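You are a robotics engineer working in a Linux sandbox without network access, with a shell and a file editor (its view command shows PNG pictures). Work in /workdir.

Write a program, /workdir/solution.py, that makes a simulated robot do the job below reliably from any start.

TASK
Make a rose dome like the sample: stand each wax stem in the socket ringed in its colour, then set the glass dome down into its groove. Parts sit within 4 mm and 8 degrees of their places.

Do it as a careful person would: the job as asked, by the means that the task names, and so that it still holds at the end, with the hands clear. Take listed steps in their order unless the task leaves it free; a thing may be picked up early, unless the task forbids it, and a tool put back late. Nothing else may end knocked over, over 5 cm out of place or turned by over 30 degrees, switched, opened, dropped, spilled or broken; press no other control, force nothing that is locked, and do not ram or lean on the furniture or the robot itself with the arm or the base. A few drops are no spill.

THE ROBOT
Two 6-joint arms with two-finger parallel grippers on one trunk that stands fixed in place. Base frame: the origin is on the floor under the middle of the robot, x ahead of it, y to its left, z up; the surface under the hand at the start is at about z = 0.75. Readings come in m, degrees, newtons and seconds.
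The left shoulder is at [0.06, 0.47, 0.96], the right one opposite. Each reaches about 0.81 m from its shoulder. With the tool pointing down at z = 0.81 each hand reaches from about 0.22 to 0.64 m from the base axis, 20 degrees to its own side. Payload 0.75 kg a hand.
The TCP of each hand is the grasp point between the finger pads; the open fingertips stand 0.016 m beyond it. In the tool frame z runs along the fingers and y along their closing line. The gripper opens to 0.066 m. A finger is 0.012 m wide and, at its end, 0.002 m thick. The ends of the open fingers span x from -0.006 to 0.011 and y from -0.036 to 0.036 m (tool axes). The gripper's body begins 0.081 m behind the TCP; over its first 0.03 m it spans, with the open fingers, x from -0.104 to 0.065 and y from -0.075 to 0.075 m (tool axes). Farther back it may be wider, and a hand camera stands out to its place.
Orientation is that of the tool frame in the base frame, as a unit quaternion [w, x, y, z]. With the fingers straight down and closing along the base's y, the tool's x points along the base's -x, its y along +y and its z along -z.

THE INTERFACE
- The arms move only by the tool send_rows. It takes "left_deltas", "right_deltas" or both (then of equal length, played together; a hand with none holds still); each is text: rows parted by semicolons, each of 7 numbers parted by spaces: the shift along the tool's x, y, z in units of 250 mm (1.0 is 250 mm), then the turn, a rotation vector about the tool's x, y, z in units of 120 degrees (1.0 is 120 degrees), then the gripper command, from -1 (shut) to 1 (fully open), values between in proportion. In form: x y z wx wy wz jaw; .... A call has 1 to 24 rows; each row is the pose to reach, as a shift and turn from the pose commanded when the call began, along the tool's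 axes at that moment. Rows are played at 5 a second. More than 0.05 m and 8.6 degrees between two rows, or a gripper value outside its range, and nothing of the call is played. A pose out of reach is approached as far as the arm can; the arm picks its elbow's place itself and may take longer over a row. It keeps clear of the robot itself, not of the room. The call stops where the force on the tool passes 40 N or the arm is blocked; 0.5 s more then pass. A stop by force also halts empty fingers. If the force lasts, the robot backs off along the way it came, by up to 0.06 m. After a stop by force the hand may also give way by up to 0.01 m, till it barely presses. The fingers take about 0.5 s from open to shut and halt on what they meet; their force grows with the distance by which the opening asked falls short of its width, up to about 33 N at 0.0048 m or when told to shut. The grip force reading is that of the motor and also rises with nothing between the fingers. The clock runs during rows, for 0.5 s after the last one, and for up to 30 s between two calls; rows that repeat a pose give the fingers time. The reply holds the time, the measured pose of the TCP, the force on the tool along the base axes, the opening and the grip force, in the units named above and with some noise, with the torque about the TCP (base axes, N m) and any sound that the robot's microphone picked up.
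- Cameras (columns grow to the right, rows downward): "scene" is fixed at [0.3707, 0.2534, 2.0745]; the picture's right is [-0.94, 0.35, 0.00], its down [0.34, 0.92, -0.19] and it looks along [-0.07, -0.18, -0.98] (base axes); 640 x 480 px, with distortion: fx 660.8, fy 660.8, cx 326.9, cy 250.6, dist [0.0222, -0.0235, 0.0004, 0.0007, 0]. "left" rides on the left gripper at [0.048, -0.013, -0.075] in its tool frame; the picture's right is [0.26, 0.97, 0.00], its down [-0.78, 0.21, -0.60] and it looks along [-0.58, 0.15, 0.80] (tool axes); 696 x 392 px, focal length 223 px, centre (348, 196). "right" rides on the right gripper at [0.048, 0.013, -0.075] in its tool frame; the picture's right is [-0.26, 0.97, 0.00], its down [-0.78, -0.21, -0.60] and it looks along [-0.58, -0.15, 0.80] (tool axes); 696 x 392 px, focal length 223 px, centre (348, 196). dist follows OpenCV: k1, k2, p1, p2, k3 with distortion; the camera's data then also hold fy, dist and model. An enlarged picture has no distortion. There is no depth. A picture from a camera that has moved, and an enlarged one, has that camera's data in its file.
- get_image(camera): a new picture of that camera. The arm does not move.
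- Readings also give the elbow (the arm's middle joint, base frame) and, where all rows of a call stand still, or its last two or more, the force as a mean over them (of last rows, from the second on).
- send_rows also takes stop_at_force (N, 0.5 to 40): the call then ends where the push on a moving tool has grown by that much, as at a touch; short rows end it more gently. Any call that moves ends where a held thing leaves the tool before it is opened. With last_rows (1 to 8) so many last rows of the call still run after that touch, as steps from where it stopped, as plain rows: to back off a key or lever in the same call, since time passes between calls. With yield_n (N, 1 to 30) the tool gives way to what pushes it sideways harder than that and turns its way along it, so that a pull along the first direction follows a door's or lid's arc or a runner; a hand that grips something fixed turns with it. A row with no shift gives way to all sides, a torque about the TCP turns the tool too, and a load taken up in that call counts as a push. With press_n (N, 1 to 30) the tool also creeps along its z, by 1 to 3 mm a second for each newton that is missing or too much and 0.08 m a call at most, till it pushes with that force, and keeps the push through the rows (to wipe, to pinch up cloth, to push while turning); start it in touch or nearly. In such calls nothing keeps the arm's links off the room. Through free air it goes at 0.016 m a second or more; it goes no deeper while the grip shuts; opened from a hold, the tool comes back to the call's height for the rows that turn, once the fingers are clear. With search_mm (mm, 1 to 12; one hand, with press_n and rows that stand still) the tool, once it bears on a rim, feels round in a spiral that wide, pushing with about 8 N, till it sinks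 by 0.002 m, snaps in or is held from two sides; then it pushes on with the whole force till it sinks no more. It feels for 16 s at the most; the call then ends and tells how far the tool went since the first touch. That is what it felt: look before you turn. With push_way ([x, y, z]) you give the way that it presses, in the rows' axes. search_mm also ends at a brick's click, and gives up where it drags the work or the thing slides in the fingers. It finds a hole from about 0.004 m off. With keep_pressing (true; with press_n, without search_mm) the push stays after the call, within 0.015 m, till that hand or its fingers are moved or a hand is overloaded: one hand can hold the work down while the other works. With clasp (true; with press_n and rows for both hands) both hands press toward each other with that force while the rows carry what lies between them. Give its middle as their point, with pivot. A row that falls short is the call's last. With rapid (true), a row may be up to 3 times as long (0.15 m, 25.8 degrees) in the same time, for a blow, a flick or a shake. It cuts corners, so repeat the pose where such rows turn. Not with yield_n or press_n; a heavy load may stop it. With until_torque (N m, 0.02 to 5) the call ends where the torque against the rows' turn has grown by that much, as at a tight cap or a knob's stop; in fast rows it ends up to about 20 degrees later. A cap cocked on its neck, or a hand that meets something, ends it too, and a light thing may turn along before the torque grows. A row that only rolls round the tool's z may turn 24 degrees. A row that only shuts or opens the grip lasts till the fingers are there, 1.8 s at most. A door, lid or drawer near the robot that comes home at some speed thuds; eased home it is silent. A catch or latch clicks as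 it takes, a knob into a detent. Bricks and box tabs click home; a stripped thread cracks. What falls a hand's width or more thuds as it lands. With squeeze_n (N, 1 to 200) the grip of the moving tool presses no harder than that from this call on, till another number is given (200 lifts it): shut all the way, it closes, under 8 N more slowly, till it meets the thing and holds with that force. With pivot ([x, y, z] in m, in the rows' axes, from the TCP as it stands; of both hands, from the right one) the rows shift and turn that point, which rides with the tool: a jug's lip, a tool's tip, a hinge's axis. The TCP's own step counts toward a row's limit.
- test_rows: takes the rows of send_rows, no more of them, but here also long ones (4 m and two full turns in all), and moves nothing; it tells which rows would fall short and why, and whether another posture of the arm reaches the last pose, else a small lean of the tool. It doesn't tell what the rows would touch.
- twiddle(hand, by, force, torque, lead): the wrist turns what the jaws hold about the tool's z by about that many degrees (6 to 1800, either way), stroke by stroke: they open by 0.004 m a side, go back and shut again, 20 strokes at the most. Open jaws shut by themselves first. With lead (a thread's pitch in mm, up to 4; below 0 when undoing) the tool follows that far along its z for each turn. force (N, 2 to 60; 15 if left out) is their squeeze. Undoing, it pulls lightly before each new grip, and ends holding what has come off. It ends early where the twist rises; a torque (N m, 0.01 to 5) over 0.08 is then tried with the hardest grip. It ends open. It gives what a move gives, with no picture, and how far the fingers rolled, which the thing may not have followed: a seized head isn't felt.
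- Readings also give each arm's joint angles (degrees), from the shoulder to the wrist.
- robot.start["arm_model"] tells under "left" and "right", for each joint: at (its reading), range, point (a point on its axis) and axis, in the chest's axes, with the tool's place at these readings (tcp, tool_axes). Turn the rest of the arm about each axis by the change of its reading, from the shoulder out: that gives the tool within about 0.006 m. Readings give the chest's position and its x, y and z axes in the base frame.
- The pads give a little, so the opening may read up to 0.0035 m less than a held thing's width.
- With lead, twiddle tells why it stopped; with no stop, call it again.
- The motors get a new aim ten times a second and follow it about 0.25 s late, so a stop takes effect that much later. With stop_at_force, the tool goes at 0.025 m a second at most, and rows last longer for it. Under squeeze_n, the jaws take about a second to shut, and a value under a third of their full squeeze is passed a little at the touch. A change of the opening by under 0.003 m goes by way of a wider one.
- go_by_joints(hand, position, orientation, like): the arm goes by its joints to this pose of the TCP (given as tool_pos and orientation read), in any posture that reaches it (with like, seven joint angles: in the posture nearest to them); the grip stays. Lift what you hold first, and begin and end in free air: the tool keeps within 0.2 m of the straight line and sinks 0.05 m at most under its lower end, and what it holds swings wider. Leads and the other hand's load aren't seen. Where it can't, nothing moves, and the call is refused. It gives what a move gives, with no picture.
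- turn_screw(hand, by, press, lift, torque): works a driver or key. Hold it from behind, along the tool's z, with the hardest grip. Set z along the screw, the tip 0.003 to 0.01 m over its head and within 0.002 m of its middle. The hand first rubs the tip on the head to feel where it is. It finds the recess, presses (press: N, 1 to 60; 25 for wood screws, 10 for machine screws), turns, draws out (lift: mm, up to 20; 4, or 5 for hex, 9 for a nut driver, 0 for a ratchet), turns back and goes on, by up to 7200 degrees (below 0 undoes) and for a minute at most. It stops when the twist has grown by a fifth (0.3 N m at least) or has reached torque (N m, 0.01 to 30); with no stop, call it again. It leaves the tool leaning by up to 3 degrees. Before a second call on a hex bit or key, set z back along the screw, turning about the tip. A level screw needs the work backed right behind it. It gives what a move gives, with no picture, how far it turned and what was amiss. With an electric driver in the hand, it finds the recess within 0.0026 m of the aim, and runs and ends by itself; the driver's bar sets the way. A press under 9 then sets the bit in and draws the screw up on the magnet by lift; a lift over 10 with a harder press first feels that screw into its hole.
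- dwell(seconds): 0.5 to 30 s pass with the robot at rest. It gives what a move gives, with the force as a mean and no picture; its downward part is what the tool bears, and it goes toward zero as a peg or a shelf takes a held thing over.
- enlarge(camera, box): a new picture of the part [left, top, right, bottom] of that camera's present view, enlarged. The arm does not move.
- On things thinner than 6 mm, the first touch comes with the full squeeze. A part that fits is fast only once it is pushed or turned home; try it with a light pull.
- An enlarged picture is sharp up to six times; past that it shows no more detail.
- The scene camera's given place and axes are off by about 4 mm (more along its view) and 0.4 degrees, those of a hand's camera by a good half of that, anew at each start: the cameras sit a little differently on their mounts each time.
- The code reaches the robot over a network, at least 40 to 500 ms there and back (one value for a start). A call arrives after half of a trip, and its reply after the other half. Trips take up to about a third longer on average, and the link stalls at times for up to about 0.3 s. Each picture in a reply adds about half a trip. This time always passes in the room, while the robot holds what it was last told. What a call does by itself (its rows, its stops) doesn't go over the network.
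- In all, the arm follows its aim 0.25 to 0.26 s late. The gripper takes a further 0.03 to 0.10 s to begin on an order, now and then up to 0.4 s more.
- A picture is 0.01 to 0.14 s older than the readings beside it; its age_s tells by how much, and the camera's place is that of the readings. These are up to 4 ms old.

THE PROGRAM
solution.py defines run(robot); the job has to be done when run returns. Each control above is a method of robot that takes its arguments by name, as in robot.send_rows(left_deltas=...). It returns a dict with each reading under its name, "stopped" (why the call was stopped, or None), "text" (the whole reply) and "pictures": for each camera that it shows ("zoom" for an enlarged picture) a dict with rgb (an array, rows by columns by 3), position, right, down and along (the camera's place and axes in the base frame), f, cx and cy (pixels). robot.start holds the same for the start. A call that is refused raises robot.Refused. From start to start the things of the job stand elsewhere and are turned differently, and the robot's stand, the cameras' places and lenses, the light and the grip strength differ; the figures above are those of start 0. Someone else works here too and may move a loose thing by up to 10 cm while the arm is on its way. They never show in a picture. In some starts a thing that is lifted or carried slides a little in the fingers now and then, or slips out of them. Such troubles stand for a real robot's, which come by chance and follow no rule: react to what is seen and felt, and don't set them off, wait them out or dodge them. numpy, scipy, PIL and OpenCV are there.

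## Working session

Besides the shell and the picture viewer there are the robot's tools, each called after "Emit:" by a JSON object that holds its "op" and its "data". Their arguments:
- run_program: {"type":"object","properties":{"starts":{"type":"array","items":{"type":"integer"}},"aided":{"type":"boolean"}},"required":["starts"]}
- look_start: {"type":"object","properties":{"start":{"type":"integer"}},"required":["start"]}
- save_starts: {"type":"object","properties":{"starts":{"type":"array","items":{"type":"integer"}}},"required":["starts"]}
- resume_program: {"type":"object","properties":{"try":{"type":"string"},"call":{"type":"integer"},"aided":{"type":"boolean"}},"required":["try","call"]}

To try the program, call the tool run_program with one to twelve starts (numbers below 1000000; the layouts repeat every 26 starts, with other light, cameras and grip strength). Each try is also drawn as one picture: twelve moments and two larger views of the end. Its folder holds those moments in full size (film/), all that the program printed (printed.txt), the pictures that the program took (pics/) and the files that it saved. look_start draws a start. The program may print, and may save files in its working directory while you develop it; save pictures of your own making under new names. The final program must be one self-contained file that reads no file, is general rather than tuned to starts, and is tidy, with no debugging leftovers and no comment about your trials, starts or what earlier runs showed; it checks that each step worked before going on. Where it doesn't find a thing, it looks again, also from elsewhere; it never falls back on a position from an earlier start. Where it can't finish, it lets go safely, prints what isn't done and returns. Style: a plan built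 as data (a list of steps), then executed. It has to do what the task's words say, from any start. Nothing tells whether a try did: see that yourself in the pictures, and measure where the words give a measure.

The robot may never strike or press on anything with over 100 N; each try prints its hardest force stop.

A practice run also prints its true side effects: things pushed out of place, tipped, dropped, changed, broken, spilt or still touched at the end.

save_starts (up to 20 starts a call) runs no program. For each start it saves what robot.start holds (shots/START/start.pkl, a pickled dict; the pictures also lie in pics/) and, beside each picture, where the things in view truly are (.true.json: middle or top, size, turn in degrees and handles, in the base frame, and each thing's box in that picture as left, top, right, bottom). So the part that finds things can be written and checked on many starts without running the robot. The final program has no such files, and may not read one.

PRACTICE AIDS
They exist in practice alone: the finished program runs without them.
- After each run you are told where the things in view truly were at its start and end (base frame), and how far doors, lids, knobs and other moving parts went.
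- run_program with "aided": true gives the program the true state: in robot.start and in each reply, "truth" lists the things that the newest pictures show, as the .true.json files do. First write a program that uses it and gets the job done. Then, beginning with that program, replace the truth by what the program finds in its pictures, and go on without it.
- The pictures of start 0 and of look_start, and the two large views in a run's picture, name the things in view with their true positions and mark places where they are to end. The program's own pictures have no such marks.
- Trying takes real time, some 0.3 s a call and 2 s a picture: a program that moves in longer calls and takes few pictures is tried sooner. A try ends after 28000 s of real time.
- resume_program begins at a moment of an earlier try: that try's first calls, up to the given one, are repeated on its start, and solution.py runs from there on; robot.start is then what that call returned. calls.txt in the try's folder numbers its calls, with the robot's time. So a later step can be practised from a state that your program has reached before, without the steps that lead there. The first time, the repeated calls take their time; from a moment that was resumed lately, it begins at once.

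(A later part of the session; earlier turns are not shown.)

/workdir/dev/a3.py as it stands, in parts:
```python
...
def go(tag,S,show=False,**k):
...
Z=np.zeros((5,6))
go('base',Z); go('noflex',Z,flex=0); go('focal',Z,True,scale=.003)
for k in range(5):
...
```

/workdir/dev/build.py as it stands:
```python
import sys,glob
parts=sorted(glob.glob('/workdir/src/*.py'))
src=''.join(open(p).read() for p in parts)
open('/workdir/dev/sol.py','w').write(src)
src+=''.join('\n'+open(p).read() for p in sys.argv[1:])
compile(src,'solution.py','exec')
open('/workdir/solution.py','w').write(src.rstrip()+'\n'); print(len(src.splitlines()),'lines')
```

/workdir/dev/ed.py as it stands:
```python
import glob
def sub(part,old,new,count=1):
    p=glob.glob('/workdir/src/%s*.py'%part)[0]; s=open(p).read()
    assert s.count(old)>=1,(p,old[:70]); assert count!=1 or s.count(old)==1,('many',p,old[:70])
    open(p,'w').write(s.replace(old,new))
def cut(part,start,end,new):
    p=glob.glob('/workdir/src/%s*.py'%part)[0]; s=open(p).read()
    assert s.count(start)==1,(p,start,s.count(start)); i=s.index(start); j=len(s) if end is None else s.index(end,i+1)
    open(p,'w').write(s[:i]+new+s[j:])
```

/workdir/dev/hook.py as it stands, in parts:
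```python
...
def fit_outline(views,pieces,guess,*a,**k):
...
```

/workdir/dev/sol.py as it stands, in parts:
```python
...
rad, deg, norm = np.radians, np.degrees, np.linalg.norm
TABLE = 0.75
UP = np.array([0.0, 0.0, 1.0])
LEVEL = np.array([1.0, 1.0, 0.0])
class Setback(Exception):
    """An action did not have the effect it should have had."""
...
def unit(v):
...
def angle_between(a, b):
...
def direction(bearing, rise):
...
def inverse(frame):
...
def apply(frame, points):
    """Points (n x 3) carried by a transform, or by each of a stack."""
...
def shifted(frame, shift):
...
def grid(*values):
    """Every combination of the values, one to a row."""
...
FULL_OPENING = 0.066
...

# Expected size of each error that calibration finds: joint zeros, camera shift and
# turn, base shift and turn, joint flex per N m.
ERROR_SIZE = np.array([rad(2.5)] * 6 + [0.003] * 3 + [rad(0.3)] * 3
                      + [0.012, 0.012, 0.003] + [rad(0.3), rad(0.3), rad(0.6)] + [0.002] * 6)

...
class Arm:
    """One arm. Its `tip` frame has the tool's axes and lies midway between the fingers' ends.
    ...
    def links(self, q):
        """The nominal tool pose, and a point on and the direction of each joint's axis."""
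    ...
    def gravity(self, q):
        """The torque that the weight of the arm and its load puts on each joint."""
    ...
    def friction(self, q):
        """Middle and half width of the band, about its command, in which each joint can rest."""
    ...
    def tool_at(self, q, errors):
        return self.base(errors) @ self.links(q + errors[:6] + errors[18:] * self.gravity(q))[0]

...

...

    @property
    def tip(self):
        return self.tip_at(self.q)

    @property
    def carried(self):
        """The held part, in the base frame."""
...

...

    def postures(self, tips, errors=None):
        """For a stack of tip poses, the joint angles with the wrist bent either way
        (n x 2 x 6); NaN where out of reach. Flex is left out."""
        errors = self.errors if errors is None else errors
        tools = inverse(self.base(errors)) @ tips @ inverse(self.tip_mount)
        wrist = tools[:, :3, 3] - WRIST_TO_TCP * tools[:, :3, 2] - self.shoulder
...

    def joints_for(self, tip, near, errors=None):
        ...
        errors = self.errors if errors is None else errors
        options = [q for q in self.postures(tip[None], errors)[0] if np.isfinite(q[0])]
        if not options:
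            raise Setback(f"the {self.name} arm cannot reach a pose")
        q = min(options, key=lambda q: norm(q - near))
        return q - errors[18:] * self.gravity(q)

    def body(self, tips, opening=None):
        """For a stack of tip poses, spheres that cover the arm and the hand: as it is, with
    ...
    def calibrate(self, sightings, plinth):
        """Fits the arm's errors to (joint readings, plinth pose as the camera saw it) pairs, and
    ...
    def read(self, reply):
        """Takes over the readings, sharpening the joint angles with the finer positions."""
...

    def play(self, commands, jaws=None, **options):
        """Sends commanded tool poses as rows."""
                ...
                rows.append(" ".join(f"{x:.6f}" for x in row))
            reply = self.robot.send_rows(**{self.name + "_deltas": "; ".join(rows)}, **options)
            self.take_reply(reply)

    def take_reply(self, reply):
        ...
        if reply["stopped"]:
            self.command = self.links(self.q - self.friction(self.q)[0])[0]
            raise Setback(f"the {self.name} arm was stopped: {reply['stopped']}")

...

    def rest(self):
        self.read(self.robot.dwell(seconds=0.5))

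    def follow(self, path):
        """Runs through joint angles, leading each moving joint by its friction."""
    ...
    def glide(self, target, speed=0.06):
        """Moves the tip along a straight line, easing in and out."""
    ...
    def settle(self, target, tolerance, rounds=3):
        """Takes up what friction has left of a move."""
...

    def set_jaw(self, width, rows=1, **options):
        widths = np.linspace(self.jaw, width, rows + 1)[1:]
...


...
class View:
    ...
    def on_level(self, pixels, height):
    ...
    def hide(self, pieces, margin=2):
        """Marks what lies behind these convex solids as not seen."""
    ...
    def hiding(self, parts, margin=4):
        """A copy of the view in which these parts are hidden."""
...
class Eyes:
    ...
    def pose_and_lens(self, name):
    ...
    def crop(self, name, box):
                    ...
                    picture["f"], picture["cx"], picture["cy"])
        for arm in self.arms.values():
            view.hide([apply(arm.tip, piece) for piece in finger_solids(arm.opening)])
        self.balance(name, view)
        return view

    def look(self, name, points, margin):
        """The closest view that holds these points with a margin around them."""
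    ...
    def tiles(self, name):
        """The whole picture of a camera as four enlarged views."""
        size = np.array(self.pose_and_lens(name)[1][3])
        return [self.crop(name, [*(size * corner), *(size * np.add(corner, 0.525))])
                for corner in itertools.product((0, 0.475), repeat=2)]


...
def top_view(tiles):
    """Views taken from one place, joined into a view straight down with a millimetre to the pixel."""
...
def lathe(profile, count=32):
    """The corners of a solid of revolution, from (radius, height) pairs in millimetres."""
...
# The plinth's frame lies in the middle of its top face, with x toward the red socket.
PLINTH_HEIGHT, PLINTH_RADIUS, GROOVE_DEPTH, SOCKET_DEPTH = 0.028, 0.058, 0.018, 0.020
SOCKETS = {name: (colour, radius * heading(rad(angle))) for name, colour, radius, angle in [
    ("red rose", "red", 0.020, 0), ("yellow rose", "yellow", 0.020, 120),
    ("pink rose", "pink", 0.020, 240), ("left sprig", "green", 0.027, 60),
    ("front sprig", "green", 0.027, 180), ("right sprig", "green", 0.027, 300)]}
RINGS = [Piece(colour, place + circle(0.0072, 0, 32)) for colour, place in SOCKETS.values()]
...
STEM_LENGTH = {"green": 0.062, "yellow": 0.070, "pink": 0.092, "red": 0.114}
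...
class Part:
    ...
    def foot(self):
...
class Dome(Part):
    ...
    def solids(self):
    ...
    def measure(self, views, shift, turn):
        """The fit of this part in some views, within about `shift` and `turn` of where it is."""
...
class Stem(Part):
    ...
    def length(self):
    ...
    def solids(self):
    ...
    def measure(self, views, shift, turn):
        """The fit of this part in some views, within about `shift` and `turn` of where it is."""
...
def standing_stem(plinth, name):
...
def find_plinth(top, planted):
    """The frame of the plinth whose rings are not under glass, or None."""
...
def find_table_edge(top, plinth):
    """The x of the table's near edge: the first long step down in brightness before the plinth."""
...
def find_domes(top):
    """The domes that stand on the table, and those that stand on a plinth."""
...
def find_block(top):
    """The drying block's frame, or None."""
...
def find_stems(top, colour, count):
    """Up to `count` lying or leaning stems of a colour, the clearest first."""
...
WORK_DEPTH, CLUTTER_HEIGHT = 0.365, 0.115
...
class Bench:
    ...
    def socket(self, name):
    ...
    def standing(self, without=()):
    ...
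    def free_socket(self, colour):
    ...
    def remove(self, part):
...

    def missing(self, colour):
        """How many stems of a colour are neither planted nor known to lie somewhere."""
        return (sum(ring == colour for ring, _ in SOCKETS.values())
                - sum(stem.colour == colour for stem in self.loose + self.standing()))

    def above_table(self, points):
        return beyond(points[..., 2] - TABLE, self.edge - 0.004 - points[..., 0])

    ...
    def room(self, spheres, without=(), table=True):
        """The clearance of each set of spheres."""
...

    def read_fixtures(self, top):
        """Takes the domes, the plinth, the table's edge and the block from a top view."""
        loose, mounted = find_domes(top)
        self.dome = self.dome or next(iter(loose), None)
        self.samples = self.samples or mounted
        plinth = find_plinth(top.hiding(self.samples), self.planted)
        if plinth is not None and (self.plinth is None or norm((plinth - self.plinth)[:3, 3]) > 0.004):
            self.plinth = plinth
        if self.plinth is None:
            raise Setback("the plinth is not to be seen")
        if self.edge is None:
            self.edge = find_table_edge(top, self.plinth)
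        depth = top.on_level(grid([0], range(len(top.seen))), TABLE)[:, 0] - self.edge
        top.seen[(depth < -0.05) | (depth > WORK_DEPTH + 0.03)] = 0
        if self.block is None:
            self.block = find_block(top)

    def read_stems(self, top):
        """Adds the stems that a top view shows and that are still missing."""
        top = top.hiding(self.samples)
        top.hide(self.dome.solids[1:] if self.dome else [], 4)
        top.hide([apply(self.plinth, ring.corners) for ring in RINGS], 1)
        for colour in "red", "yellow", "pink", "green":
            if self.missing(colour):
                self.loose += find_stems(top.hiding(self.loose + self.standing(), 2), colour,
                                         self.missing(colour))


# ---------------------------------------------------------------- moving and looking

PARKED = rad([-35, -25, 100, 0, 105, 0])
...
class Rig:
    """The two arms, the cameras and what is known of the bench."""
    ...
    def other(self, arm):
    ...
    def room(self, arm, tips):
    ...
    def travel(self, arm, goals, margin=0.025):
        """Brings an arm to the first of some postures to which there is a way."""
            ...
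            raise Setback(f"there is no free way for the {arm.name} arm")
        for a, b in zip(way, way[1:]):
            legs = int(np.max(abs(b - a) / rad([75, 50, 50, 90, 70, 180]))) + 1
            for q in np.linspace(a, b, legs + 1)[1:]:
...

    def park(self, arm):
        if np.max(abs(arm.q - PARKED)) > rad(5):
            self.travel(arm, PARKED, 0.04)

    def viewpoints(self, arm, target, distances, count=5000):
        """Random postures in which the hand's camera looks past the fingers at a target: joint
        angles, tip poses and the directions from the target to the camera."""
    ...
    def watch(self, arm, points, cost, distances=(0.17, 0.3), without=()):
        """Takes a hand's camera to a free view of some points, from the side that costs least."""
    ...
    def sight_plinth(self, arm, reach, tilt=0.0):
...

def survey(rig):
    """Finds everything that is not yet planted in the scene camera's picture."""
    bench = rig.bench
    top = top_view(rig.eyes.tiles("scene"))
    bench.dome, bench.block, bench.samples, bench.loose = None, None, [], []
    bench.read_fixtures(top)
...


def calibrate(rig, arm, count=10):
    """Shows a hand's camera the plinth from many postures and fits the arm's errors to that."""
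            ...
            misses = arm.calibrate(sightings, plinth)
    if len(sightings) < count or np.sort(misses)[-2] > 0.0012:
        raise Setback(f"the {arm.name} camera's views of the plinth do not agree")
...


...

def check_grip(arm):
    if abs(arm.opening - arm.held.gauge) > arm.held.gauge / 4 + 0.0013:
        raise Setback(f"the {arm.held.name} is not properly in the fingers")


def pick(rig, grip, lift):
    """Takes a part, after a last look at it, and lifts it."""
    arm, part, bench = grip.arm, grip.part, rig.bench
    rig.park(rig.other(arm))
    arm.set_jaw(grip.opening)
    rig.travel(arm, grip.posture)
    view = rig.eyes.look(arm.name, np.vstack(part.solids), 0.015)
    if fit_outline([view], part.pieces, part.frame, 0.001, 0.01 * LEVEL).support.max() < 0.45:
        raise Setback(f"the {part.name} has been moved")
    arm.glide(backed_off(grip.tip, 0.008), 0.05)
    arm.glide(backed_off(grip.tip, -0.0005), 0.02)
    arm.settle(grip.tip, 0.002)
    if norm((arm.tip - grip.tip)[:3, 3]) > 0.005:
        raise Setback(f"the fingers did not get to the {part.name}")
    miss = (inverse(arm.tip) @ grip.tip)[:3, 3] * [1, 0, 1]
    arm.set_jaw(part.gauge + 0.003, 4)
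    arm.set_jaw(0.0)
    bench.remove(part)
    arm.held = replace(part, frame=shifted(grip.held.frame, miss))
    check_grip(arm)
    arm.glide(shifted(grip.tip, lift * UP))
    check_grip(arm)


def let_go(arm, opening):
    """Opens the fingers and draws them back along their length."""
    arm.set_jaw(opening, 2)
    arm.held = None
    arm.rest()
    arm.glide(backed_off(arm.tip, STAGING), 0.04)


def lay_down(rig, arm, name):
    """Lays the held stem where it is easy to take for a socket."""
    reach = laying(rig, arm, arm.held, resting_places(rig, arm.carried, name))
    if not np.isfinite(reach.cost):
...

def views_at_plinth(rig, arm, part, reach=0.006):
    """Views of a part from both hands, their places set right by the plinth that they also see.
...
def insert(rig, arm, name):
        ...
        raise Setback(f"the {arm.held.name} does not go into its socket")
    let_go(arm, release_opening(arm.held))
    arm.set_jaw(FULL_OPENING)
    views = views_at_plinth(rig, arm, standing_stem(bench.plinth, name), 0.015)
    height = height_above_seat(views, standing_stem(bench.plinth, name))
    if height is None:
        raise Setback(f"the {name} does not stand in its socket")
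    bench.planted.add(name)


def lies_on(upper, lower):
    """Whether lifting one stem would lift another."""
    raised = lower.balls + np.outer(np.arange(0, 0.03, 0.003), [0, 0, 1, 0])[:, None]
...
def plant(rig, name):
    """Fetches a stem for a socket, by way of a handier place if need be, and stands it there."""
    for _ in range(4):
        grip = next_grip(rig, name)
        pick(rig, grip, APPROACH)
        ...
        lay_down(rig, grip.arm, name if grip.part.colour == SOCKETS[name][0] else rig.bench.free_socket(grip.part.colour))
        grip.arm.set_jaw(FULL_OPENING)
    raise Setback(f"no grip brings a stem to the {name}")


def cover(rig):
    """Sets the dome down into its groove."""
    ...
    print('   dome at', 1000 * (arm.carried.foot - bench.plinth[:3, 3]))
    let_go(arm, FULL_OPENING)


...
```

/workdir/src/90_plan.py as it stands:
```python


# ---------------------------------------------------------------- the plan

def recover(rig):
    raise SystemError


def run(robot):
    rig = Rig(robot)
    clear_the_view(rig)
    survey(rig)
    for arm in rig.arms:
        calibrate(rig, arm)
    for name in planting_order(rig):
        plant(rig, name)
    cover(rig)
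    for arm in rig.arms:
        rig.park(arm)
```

```bash
cd /workdir && python3 - <<'E'
s=open('dev/a3.py').read(); s=s[:s.index("go('base'")]
s+='''
S=Z.copy(); S[1,:3]=.001; S[2,[0,2]]=.001; go('t',S,True,flex=0,scale=.004)
'''
open('dev/a3b.py','w').write(s)
E
time python3 dev/a3b.py
```

```text
t 1288 [ 94.  80. 112.  87.  79.  78. 113.  80.  96. 134.  81.  73. 101.  79.] [0.94 1.01 0.88 0.86 0.92 1.17]
[[ 0.1 -0.   0.2  0.  -0.   0.1  0.1 -0.   0.2  0.2  0.  -0.   0.2  0.1]
 [-0.7 -0.   0.7  0.1  0.1 -0.  -0.1  1.1 -1.   1.5 -0.7  0.9  0.9  0.8]
 [ 0.3 -0.1  0.9  0.  -0.1  0.5  0.4 -0.1  0.9  0.8  0.  -0.1  0.8  0.3]
 [-0.7 -0.4  0.6  0.4 -0.2 -0.6 -0.9  0.1 -0.3 -0.8  0.2 -0.1  0.1  0.1]
 [ 0.5  1.   0.7  0.4  0.2  0.3  1.2  0.3  0.9  0.3  0.4 -0.1  0.5  0.3]
 [ 4.6  2.6  1.7  2.3  0.6  2.8  3.   0.7  4.8  0.  -1.4 -1.1  1.1 -0.2]]
real	0m14.947s
user	0m13.124s
sys	0m0.204s
```

```bash
cd /workdir && cp -r src /tmp/src_bak1 && python3 - <<'E'
exec(open('dev/ed.py').read())
sub('20','''camera shift and
# turn, base shift and turn, joint flex per N m.''','''camera shift and
# turn, base shift and turn.''')
sub('20',''' + [rad(0.3), rad(0.3), rad(0.6)] + [0.002] * 6)''',''' + [rad(0.3), rad(0.3), rad(0.6)])''')
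sub('20','''self.links(q + errors[:6] + errors[18:] * self.gravity(q))[0]''','''self.links(q + errors[:6])[0]''')
sub('20','''NaN where out of reach. Flex is left out."""''','''NaN where out of reach."""''')
sub('20','''        errors = self.errors if errors is None else errors
        options = [q''','''        options = [q''')
sub('20','''        q = min(options, key=lambda q: norm(q - near))
        return q - errors[18:] * self.gravity(q)
''','''        return min(options, key=lambda q: norm(q - near))
''')
cut('20','''            reply = self.robot.send_rows(''','''    def rest(self)''','''            try:
                reply = self.robot.send_rows(**{self.name + "_deltas": "; ".join(rows)})
            except self.robot.Refused as refusal:
                self.command = inverse(origin)
                raise Setback(f"the {self.name} arm would not move: {refusal}") from None
            self.take_reply(reply)

    def take_reply(self, reply):
        self.read(reply)
        if reply["stopped"]:
            self.command = self.links(self.q)[0]
            raise Setback(f"the {self.name} arm was {reply['stopped']}")

    def swing_to(self, q):
        """A long move through free air, by the joints, in legs that bow little."""
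        start, middle, end = (self.links(stop)[0][:3, 3] for stop in np.linspace(self.q, q, 3))
        if middle[2] > min(start[2], end[2]) - 0.02 and norm(middle - (start + end) / 2) < 0.08:
            sag, band = self.friction(q)
            with suppress(self.robot.Refused):
                return self.go_by_joints(q - sag + band * np.sign(q - self.q))
        if np.max(abs(q - self.q)) < rad(20):
            return self.follow(np.linspace(self.q, q, 7)[1:])
        self.swing_to((self.q + q) / 2)
        return self.swing_to(q)

    def go_by_joints(self, aim):
        command = self.links(aim)[0]
        x, y, z, w = Rotation.from_matrix(command[:3, :3]).as_quat().tolist()
        reply = self.robot.go_by_joints(hand=self.name, position=command[:3, 3].tolist(),
                                        orientation=[w, x, y, z], like=np.insert(deg(aim), 2, 0).tolist())
        self.command = command
        self.take_reply(reply)

''')
sub('20','''def play(self, commands, jaws=None, **options):''','''def play(self, commands, jaws=None):''')
cut('20','''    def set_jaw(''',None,'''    def relax(self):
        """Stops pressing on whatever the hand or its load touches."""
        self.play([self.links(self.q - self.friction(self.q)[0])[0]] * 2)

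    def set_jaw(self, width, rows=1):
        self.play([self.command] * rows, np.linspace(self.jaw, width, rows + 1)[1:])

''')
sub('40','0.028, 0.058, 0.018, 0.020','0.028, 0.058, 0.018, 0.018')
cut('60','''        for a, b in zip(way, way[1:]):
            legs''','''    def park(''','''        for stop in way[1:]:
            arm.swing_to(stop)

''')
sub('60','np.sort(misses)[-2] > 0.0012','np.sort(misses)[-3] > 0.0016')
E
grep -n "stopped" runs/*/trace.txt | head; python3 - <<'E'
import pickle,glob
for f in glob.glob('/workdir/runs/*/log.pkl'):
    try: L=pickle.load(open(f,'rb'))
    except Exception as e: continue
    L=L[0] if isinstance(L,tuple) else L
    for i,e in enumerate(L):
        if isinstance(e[2],dict) and e[2].get('stopped'): print(f,i,e[0],e[2]['stopped'])
E
```

```text
runs/013_start12/trace.txt:38:[188 250] STOPPED stopped in row 4 (left hand): the force on the tool passed its limit at 40 N (the readings are from after the stop); the commanded pose is now the measured one
runs/013_start12/trace.txt:39:[188 250]   setback: the left arm was stopped: stopped in row 4 (left hand): the force on the tool passed its limit at 40 N (the readings are from after the stop); the commanded pose is now the measured one
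runs/013_start12/trace.txt:40:[188 250] Traceback (most recent call last): |   File "solution.py", line 1839, in run |     try: _run(SPY) |          ~~~~^^^^^ |   File "solution.py", line 1756, in run |     plant(rig, name) |     ~~~~~^^^^^^^^^^^ |   File "solution.py", line 1811, in w |     r=f(*a,**k) |   File "solution.py", line 1710, in plant |     pick(rig, grip, APPROACH) |     ~~~~^^^^^^^^^^^^^^^^^^^^^ |   File "solution.py", line 1811, in w |     r=f(*a,**k) |   File "solution.py", line 1558, in pick |     arm.set_jaw(part.gauge + 0.003, 4) |     ~~~~~~~~~~~^^^^^^^^^^^^^^^^^^^^^^^ |   File "solution.py", line 401, in set_jaw |     self.play([self.command] * rows, list(widths), **options) |     ~~~~~~~~~^^^^^^^^^^^^^^^^^^^^^^^^^^^^^^^^^^^^^^^^^^^^^^^^ |   File "solution.py", line 334, in play |     self.take_reply(reply) |     ~~~~~~~~~~~~~~~^^^^^^^ |   File "solution.py", line 340, in take_reply |     raise Setback(f"the {self.name} arm was stopped: {reply['stopped']}") | <run_path>.Setback: the left arm was stopped: stopped in row 4 (left hand): the force on the tool passed its limit at 40 N (the readings are from after the stop); the commanded pose is now the measured one | 
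/workdir/runs/013_start12/log.pkl 188 send_rows stopped in row 4 (left hand): the force on the tool passed its limit at 40 N (the readings are from after the stop); the commanded pose is now the measured one
/workdir/runs/008_start17/log.pkl 192 send_rows stopped in row 7 (right hand): the held thing left the tool; the commanded pose is now the measured oneTraceback (most recent call last):
  File "<stdin>", line 7, in <module>
IndexError: string index out of range
```

```bash
cd /workdir && cat > dev/x_stop.py <<'E'
def run(robot):
    np.set_printoptions(precision=2,suppress=True)
    a=Arm(robot,'left'); a.swing_to(rad([30,25,60,0,90,0])); a.rest()
    for d in '0.1 0 0','-0.1 0 0','0 0 -0.1','0 0.1 0':
        p=np.array(robot.dwell(seconds=.5)['left_tool_pos'])
        r=robot.send_rows(left_deltas=d+' 0 0 0 1',stop_at_force=0.5); print(r['stopped'],1000*(r['left_tool_pos']-p)); p=np.array(r['left_tool_pos']); a.read(r); q0=a.q
        print(' dwell',1000*(robot.dwell(seconds=1)['left_tool_pos']-p))
        print(' zero',1000*(robot.send_rows(left_deltas='0 0 0 0 0 0 1;0 0 0 0 0 0 1')['left_tool_pos']-p))
        a.command=a.links(q0)[0]; a.rest()
        for s in .03,-.03:
            t=shifted(a.tip,s*UP); a.glide(t); print(' glide',1000*(a.tip-t)[:3,3])
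        a.swing_to(rad([30,25,60,0,90,0]))
E
python3 dev/build.py dev/x_stop.py
```

```text
1780 lines
```

Emit:
{"op": "run_program", "data": {"starts": [0], "aided": true}}

```text
start 0: the program ran to its end; ended at 44 s after 34 calls; force stops 0; side effects: none; picture: runs/015_start0/film.png
truly, at the start (base frame, m): yellow wax rose stem middle [0.356, -0.127, 0.759], turned -51.0 degrees; pink wax rose stem middle [0.541, 0.234, 0.759], turned -103.0 degrees; red wax rose stem middle [0.315, 0.259, 0.758], turned -53.0 degrees; green leaf sprig middle [0.308, 0.124, 0.756], turned -14.0 degrees; green leaf sprig middle [0.334, -0.032, 0.756], turned -17.0 degrees; green leaf sprig middle [0.345, 0.019, 0.756], turned 133.0 degrees; glass dome middle [0.491, -0.17, 0.833], turned 146.0 degrees; walnut plinth middle [0.445, -0.02, 0.764], turned -90.0 degrees; finished sample middle [0.439, -0.365, 0.838], turned -90.0 degrees; drying block middle [0.41, 0.175, 0.762], turned -90.0 degrees; warming plate cord middle [0.649, -0.24, 0.757]
truly, at the end (base frame, m): yellow wax rose stem middle [0.356, -0.127, 0.759], turned -51.0 degrees; pink wax rose stem middle [0.541, 0.234, 0.759], turned -103.0 degrees; red wax rose stem middle [0.315, 0.259, 0.758], turned -53.0 degrees; green leaf sprig middle [0.308, 0.124, 0.756], turned -14.0 degrees; green leaf sprig middle [0.334, -0.032, 0.756], turned -17.0 degrees; green leaf sprig middle [0.345, 0.019, 0.756], turned 133.0 degrees; glass dome middle [0.491, -0.17, 0.833], turned 146.0 degrees; drying block middle [0.41, 0.175, 0.762], turned -90.0 degrees; walnut plinth middle [0.445, -0.02, 0.764], turned -90.0 degrees; finished sample middle [0.439, -0.365, 0.838], turned -90.0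 degrees; warming plate middle [0.738, 0.263, 0.804], turned -88.0 degrees; fan button middle [0.754, 0.041, 0.779], slid to -0.0 (shut 0.0, open 0.002); warming plate cord middle [0.649, -0.24, 0.757]; blue hand fan middle [0.775, 0.047, 0.768], turned -74.0 degrees
truly, parts that move: fan button slides from 0 (shut) to 2 (open) mm: -0 at the start, -0 to -0 on the way, -0 at the end; fan rotor turns from 0 (shut) to 360 (open) degrees: 0 at the start, 0 to 0 on the way, 0 at the end
stopped in row 1 (left hand): the force on the tool changed by as much as was asked; the commanded pose now lies on the row's line, as far along as the tool got [-0.2  0.3 -3.6]
 dwell [ 0.1 -0.1  0.3]
 zero [ 0.1 -0.2  0.4]
 glide [ 0.18 -0.17 10.4 ]
 glide [ 0.38 -0.55 12.21]
stopped in row 1 (left hand): the force on the tool changed by as much as was asked; the commanded pose now lies on the row's line, as far along as the tool got [ 1.5 -0.9 -4.8]
 dwell [-0.2  0.3 -1.9]
 zero [-0.3  0.3 -1.9]
 glide [-1.86  1.09  8.44]
 glide [-1.56  0.35 13.29]
stopped in row 1 (left hand): the force on the tool changed by as much as was asked; the commanded pose now lies on the row's line, as far along as the tool got [-0.2  0.1  2.3]
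 dwell [ 0.2 -0.1  0.3]
 zero [ 0.3 -0.2  0.4]
 glide [ 1.94 -0.82  6.85]
 glide [ 2.26 -0.81  8.36]
stopped in row 1 (left hand): the force on the tool changed by as much as was asked; the commanded pose now lies on the row's line, as far along as the tool got [ 0.3  0.9 -0.3]
 dwell [ 0.   0.  -0.1]
 zero [-0.1  0.  -0.2]
 glide [-0.72  0.4   9.41]
 glide [ 0.47 -0.54  9.2 ]
```

```bash
cd /workdir && python3 - <<'E'
import pickle,numpy as np
L=pickle.load(open('runs/008_start17/log.pkl','rb'))[0]
for i,e in enumerate(L):
    if 186<=i<=200 and isinstance(e[2],dict) and 'right_tool_pos' in e[2]: print(i,e[0],str(e[1])[-70:],e[2]['right_tool_pos'],e[2]['right_opening'],e[2]['t'],e[2].get('stopped'))
print(L[192][2]['text'])
E
cat > dev/x_stop.py <<'E'
def run(robot):
    np.set_printoptions(precision=2,suppress=True)
    a=Arm(robot,'left'); p=np.array(robot.start['left_tool_pos']); print(robot.start['stopped'])
    r=robot.dwell(seconds=1); print(' dwell',1000*(r['left_tool_pos']-p),r['left_ft_force'])
    for s in .03,.03,-.03:
        t=shifted(a.tip,s*UP); a.glide(t); print(' glide',1000*(a.tip-t)[:3,3])
E
python3 dev/build.py dev/x_stop.py; tail -2 runs/013_start12/calls.txt
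```

```text
186 dwell {'seconds': 0.5} [0.4009, -0.0008, 0.796] 0.0029 266.9 None
187 send_rows 0; 0.001060 0.009925 0.012269 0.002106 -0.004318 -0.002577 -1.000000'} [0.4013, -0.0003, 0.7965] 0.0029 268.2 None
188 dwell {'seconds': 0.5} [0.4013, -0.0002, 0.7967] 0.0029 269.5 None
191 send_rows 2; 0.000000 -0.000000 0.000000 -0.000000 0.000000 0.000000 -0.575758'} [0.4014, -0.0003, 0.7968] 0.015 273.4 None
192 send_rows  -0.038971 0.002203 -0.166352 -0.002930 -0.001286 0.003903 -0.575758'} [0.3707, -0.0104, 0.81] 0.0139 275.9 stopped in row 7 (right hand): the held thing left the tool; the commanded pose is now the measured one
t: 275.9
left_tool_pos: [0.441, 0.0902, 0.8711]
left_orientation: [0.065, 0.301, 0.797, -0.519]
left_ft_force: [1.3, -0.5, 0.3]
left_wrist_torque: [-0.02, 0.0, -0.03]
left_opening: 0.066
left_finger_force: 0.1
left_joint angles: [26.1, 40.0, 0.0, 89.3, 75.3, 64.2, -60.7]
left_elbow: [0.274, 0.3649, 1.1511]
right_tool_pos: [0.3707, -0.0104, 0.81]
right_orientation: [0.533, -0.083, 0.84, 0.066]
right_ft_force: [0.2, -2.0, 0.4]
right_wrist_torque: [0.02, -0.03, 0.06]
right_opening: 0.0139
right_finger_force: 0.0
right_joint angles: [72.3, 45.1, 0.0, 96.5, -96.9, 51.9, 138.4]
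right_elbow: [0.1369, -0.2278, 1.1301]
right joints allow a turn about the tool's z of: [30.0, -310.0]
chest position: [0.0, -0.0, 0.96]
chest axes: [[1.0, 0.0, 0.0], [0.0, 1.0, 0.0], [0.0, 0.0, 1.0]]
stopped in row 7 (right hand): the held thing left the tool; the commanded pose is now the measured one
1774 lines
187 246.1 s send_rows
188 250.3 s send_rows
```

Emit:
{"op": "resume_program", "data": {"try": "013_start12", "call": 188, "aided": true}}

```text
start 12: the program ran to its end; ended at 257 s after 4 calls; force stops 1, the hardest at 40 N; side effects: none; picture: runs/016_start12/film.png
truly, at the start (base frame, m): yellow wax rose stem middle [0.387, 0.342, 0.759], turned -130.0 degrees; pink wax rose stem middle [0.606, 0.104, 0.759], turned 2.0 degrees; red wax rose stem middle [0.382, -0.02, 0.759], turned -175.0 degrees; green leaf sprig middle [0.36, 0.246, 0.756], turned -31.0 degrees; green leaf sprig middle [0.446, 0.405, 0.756], turned -15.0 degrees; green leaf sprig middle [0.397, 0.106, 0.756], turned -107.0 degrees; glass dome middle [0.505, -0.134, 0.833], turned -167.0 degrees; walnut plinth middle [0.495, 0.03, 0.764], turned -90.0 degrees; finished sample middle [0.489, -0.315, 0.838], turned -90.0 degrees; drying block middle [0.46, 0.225, 0.762], turned -90.0 degrees; warming plate cord middle [0.699, -0.19, 0.757]
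truly, at the end (base frame, m): yellow wax rose stem middle [0.387, 0.342, 0.759], turned -130.0 degrees; pink wax rose stem middle [0.606, 0.104, 0.759], turned 2.0 degrees; red wax rose stem middle [0.382, -0.02, 0.759], turned -175.0 degrees; green leaf sprig middle [0.36, 0.246, 0.756], turned -31.0 degrees; green leaf sprig middle [0.445, 0.405, 0.756], turned -15.0 degrees; green leaf sprig middle [0.51, 0.053, 0.791], turned -13.0 degrees; glass dome middle [0.505, -0.134, 0.833], turned -167.0 degrees; drying block middle [0.46, 0.225, 0.762], turned -90.0 degrees; warming plate middle [0.788, 0.313, 0.804], turned -88.0 degrees; walnut plinth middle [0.495, 0.03, 0.764], turned -90.0 degrees; grey petal veiner middle [0.804, 0.535, 0.764], turned -83.0 degrees; pink silicone mould sheet middle [0.849, 0.525, 0.754], turned -89.0 degrees; orange modelling tool middle [0.817, 0.639, 0.76], turned -132.0 degrees
truly, parts that move: fan button slides from 0 (shut) to 2 (open) mm: -0 at the start, -0 to -0 on the way, -0 at the end; fan rotor turns from 0 (shut) to 360 (open) degrees: 0 at the start, 0 to 0 on the way, 0 at the end; dial turns from 0 (shut) to 355 (open) degrees: 0 at the start, 0 to 0 on the way, 0 at the end; top drawer unit drawer slides from 0 (shut) to 535 (open) mm: 0 at the start, 0 to 0 on the way, 0 at the end; sprung tweezer leaf turns from 0 (shut) to 6 (open) degrees: -0 at the start, -0 to -0 on the way, -0 at the end
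stopped in row 4 (left hand): the force on the tool passed its limit at 40 N (the readings are from after the stop); the commanded pose is now the measured one
 dwell [0.  0.1 0. ] [0.7, -1.2, 0.5]
 glide [2.59 0.85 4.3 ]
 glide [2.19 0.28 5.39]
 glide [3.33 1.15 6.37]
```

```bash
cd /workdir && python3 - <<'E'
exec(open('dev/ed.py').read())
sub('20','''            self.command = self.links(self.q)[0]
            raise Setback(f"the {self.name} arm was {reply''','''            self.command = self.links(self.q - self.friction(self.q)[0])[0]
            raise Setback(f"the {self.name} arm was {reply''')
sub('20','''    @property
    def eye(self):''','''    @property
    def holds_well(self):
        return abs(self.opening - self.held.gauge) < self.held.gauge / 4 + 0.0011

    @property
    def eye(self):''')

# bench and survey
cut('60','''    def missing(self, colour):''','''    def above_table''','''    def missing(self, colour, carried=()):
        """How many stems of a colour are neither planted, carried nor known to lie somewhere."""
        return (sum(ring == colour for ring, _ in SOCKETS.values())
                - sum(stem.colour == colour for stem in [*self.loose, *self.standing(), *carried]))

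''')
cut('60','''    def read_fixtures''','''# ---------------------------------------------------------------- moving and looking''','''    def read_fixtures(self, top):
        """Takes the domes, the plinth, the table's edge and the block from a top view."""
        loose, mounted = find_domes(top)
        if self.plinth is not None:
            loose += [dome for dome in mounted if norm((dome.frame - self.plinth)[:2, 3]) < PLINTH_RADIUS]
        self.dome = self.dome or next(iter(loose), None)
        self.samples = [dome for dome in mounted if dome not in loose] or self.samples
        plinth = find_plinth(top.hiding(self.samples), self.planted)
        if plinth is not None and (self.plinth is None or norm((plinth - self.plinth)[:3, 3]) > 0.004):
            self.plinth = plinth
        if self.edge is None and self.plinth is not None:
            self.edge = find_table_edge(top, self.plinth)
        if self.edge is not None:
            depth = top.on_level(grid([0], range(len(top.seen))), TABLE)[:, 0] - self.edge
            top.seen[(depth < -0.05) | (depth > WORK_DEPTH + 0.03)] = 0
        block = find_block(top)
        self.block = self.block if block is None else block

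    def read_stems(self, top, carried=()):
        """Adds the stems that a top view shows and that are still missing."""
        top = top.hiding(self.samples)
        top.hide(self.dome.solids[1:] if self.dome else [], 4)
        top.hide([apply(self.plinth, ring.corners) for ring in RINGS], 1)
        for colour in "red", "yellow", "pink", "green":
            if self.missing(colour, carried):
                self.loose += find_stems(top.hiding(self.loose + self.standing(), 2), colour,
                                         self.missing(colour, carried))


''')
cut('60','''def survey(rig):''','''def calibrate(rig''','''def top_views(rig):
    """Views of the whole bench: the scene camera's, then those of the hands from high over it."""
    yield top_view(rig.eyes.tiles("scene"))
    for arm in rig.arms:
        for bearing in 15, 55:
            rig.travel(arm, PARKED + rad([bearing + 35, 15, -15, 0, 10, 0]))
            tiles = rig.eyes.tiles(arm.name)
            rig.park(arm)
            yield top_view(tiles)


def survey(rig):
    """Finds the plinth, the dome and the stems that are not yet planted."""
    bench = rig.bench
    for arm in rig.arms:
        rig.park(arm)
    bench.dome, bench.loose = None, []
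    for top in top_views(rig):
        bench.read_fixtures(top)
        if bench.plinth is not None:
            bench.read_stems(top)
            if bench.dome and not any(map(bench.missing, STEM_LENGTH)):
                return
    if bench.plinth is None:
        raise Setback("the plinth is not to be seen")


''')
sub('60','''def missing(self, colour, carried=()):
        """How many stems of a colour are neither planted, carried nor known''','''def missing(self, colour):
        """How many stems of a colour are neither planted nor known''')
sub('60','[*self.loose, *self.standing(), *carried]','self.loose + self.standing()')
sub('60','def read_stems(self, top, carried=()):','def read_stems(self, top):')
sub('60','self.missing(colour, carried)','self.missing(colour)',2)
sub('60','''    rig.park(arm)
    survey(rig)
    if rig.bench''','''    survey(rig)
    if rig.bench''')
sub('30','''        size = np.array(self.pose_and_lens(name)[1][3])
''','''        for arm in self.arms.values():
            arm.rest()
        size = np.array(self.pose_and_lens(name)[1][3])
''')

cut('80','''def check_grip(arm):''','''def views_at_plinth''','''def check_grip(arm):
    if not arm.holds_well:
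        raise Setback(f"the {arm.held.name} is not properly in the fingers")


def last_look(rig, arm, part):
    """How far, across the view of the hand that is about to take it, a part lies from its record."""
    view = rig.eyes.look(arm.name, np.vstack(part.solids), 0.015)
    fit = fit_outline([view], part.pieces, part.frame, 0.0015, 0.01 * LEVEL)
    if fit.support.max() < 0.45:
        raise Setback(f"the {part.name} has been moved")
    shift, ray = replace(part, frame=fit.frame).middle - part.middle, unit(part.middle - view.origin)
    return shift - ray * (shift @ ray)


def pick(rig, grip, lift):
    """Takes a part and lifts it."""
    arm, part = grip.arm, grip.part
    rig.park(rig.other(arm))
    arm.set_jaw(grip.opening)
    rig.travel(arm, grip.posture)
    tip = shifted(grip.tip, last_look(rig, arm, part))
    arm.glide(backed_off(tip, 0.007), 0.05)
    arm.settle(backed_off(tip, 0.007), 0.0015, 2)
    arm.glide(backed_off(tip, -0.001), 0.02)
    arm.relax()
    if norm((arm.tip - tip)[:3, 3]) > 0.005:
        raise Setback(f"the fingers did not get to the {part.name}")
    miss = (inverse(arm.tip) @ tip)[:3, 3] * [1, 0, 1]
    arm.set_jaw(part.gauge + 0.003, 4)
    arm.set_jaw(0.0)
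    arm.held = replace(part, frame=shifted(grip.held.frame, miss))
    if not arm.holds_well:
        let_go(arm, grip.opening)
        raise Setback(f"the fingers did not close on the {part.name} as they should")
    rig.bench.remove(part)
    arm.glide(shifted(tip, lift * UP))
    check_grip(arm)


def let_go(arm, opening):
    """Opens the fingers and draws them back along their length."""
    arm.held = None
    arm.relax()
    arm.set_jaw(opening, 2)
    arm.rest()
    arm.glide(backed_off(arm.tip, APPROACH), 0.04)


def lay_down(rig, arm, name):
    """Lays the held stem where it is easy to take for a socket."""
    reach = laying(rig, arm, arm.held, resting_places(rig, arm.carried, name))
    if not np.isfinite(reach.cost):
        raise Setback(f"there is no room to lay the {arm.held.name} down")
    rig.travel(arm, reach.posture)
    arm.glide(reach.tip, 0.03)
    rig.bench.loose.append(arm.carried)
    let_go(arm, arm.opening + 0.017)


''')
sub('80','''    let_go(arm, release_opening(arm.held))
    arm.set_jaw(FULL_OPENING)
''','''    bench.planted.add(name)
    let_go(arm, release_opening(arm.held))
    arm.glide(backed_off(arm.tip, STAGING - APPROACH))
    arm.set_jaw(FULL_OPENING)
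''')
sub('80','''        raise Setback(f"the {name} does not stand in its socket")
    bench.planted.add(name)
''','''        print(f"the {name} does not stand in its socket")
''')
sub('80','''    for _ in range(4):
        grip = next_grip(rig, name)''','''    if name in rig.bench.planted:
        return
    for _ in range(4):
        survey(rig)
        grip = next_grip(rig, name)''')
sub('80','''        grip.arm.set_jaw(FULL_OPENING)
''','')
sub('60','''            self.travel(arm, PARKED, 0.04)
''','''            self.travel(arm, PARKED, 0.04)
        if not arm.held and arm.jaw < FULL_OPENING - 0.001:
            arm.set_jaw(FULL_OPENING)
''')
sub('80','''    bench = rig.bench
    if bench.dome is None:''','''    bench = rig.bench
    survey(rig)
    if bench.dome is None:''')
sub('80','''def cover(rig):''','''def views_all_round(rig, height):
    """Views of what stands on the plinth, from both hands and several sides."""
    bench, views = rig.bench, []
    for arm, bearing in zip([rig.arms[0]] * 2 + [rig.arms[1]] * 2, rad([80, 150, -150, -80])):
        points = apply(bench.plinth, lathe([(40, 0), (40, 1000 * height)], 8))
        rig.park(rig.other(arm))
        rig.watch(arm, points[::3], lambda sides: 3 * angle_between(sides, direction(bearing, rad(np.array(35.0)))),
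                  (0.2, 0.32), [*SOCKETS, "plinth", bench.dome])
        frame = rig.sight_plinth(arm, 0.03)[1]
        views.append(rig.eyes.look(arm.name, points, 0.012))
        views[-1].camera = shifted(views[-1].camera, (bench.plinth - frame)[:3, 3])
    return views


def inspect(rig):
    bench = rig.bench
    survey(rig)
    views = views_all_round(rig, 0.1)
    for name in bench.planted:
        height_above_seat([view.hiding(bench.standing([name]), 2) for view in views], standing_stem(bench.plinth, name))


def cover(rig):''')
sub('80','''    let_go(arm, FULL_OPENING)
''','''    bench.dome = arm.carried
    let_go(arm, FULL_OPENING)
    rig.park(arm)
    bench.dome.measure(views_all_round(rig, 0.15), 0.003, 0.03)
''')
open('src/90_plan.py','w').write('''

# ---------------------------------------------------------------- the plan

def withdraw(rig, arm):
    """Draws a hand away from whatever it is close to, the way that gives most room."""
    lift = TABLE + DOME_LIFT - arm.carried.foot[2] if isinstance(arm.held, Dome) else APPROACH
    back = -arm.tip[:3, 2]
    ways = [UP] if arm.held else [back, unit(back + UP), UP]
    paths = [shifted(arm.tip, np.outer(np.linspace(0.1, 1, 10), lift * way)) for way in ways]
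    if rig.room(arm, arm.tip[None])[0] < 0.02:
        for path in sorted(paths, key=lambda path: -np.minimum(rig.room(arm, path), 0.005).sum()):
            with suppress(Setback):
                return arm.glide(path[-1], 0.04)


def recover(rig):
    """Brings both hands, empty, out of the way."""
    for arm in rig.arms:
        arm.rest()
        if arm.opening < 0.0012:
            arm.held = None
    for arm in sorted(rig.arms, key=lambda arm: -rig.bench.room(arm.body(arm.tip[None]))[0]):
        arm.swing_to(arm.q)
        withdraw(rig, arm)
        if not arm.held:
            rig.park(arm)
    for arm in rig.arms:
        if isinstance(arm.held, Stem):
            lay_down(rig, arm, rig.bench.free_socket(arm.held.colour))
            rig.park(arm)


@dataclass
class Step:
    goal: str
    action: object
    arguments: tuple = ()


def attempt(rig, step, tries=3):
    for rig.setbacks in range(tries):
        try:
            if rig.setbacks:
                recover(rig)
            step.action(rig, *step.arguments)
            return True
        except Setback as setback:
            print(f"{step.goal}: {setback}")
    return False


def run(robot):
    rig = Rig(robot)
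    clear_the_view(rig)
    survey(rig)
    for arm in rig.arms:
        if not attempt(rig, Step("calibrate", calibrate, (arm,))):
            return
    for name in planting_order(rig):
        if not attempt(rig, Step(name, plant, (name,))):
            return
    attempt(rig, Step("inspect", inspect)) and attempt(rig, Step("cover", cover))
    recover(rig)
''')
E
python3 dev/build.py dev/hook.py
```

```text
1961 lines
```

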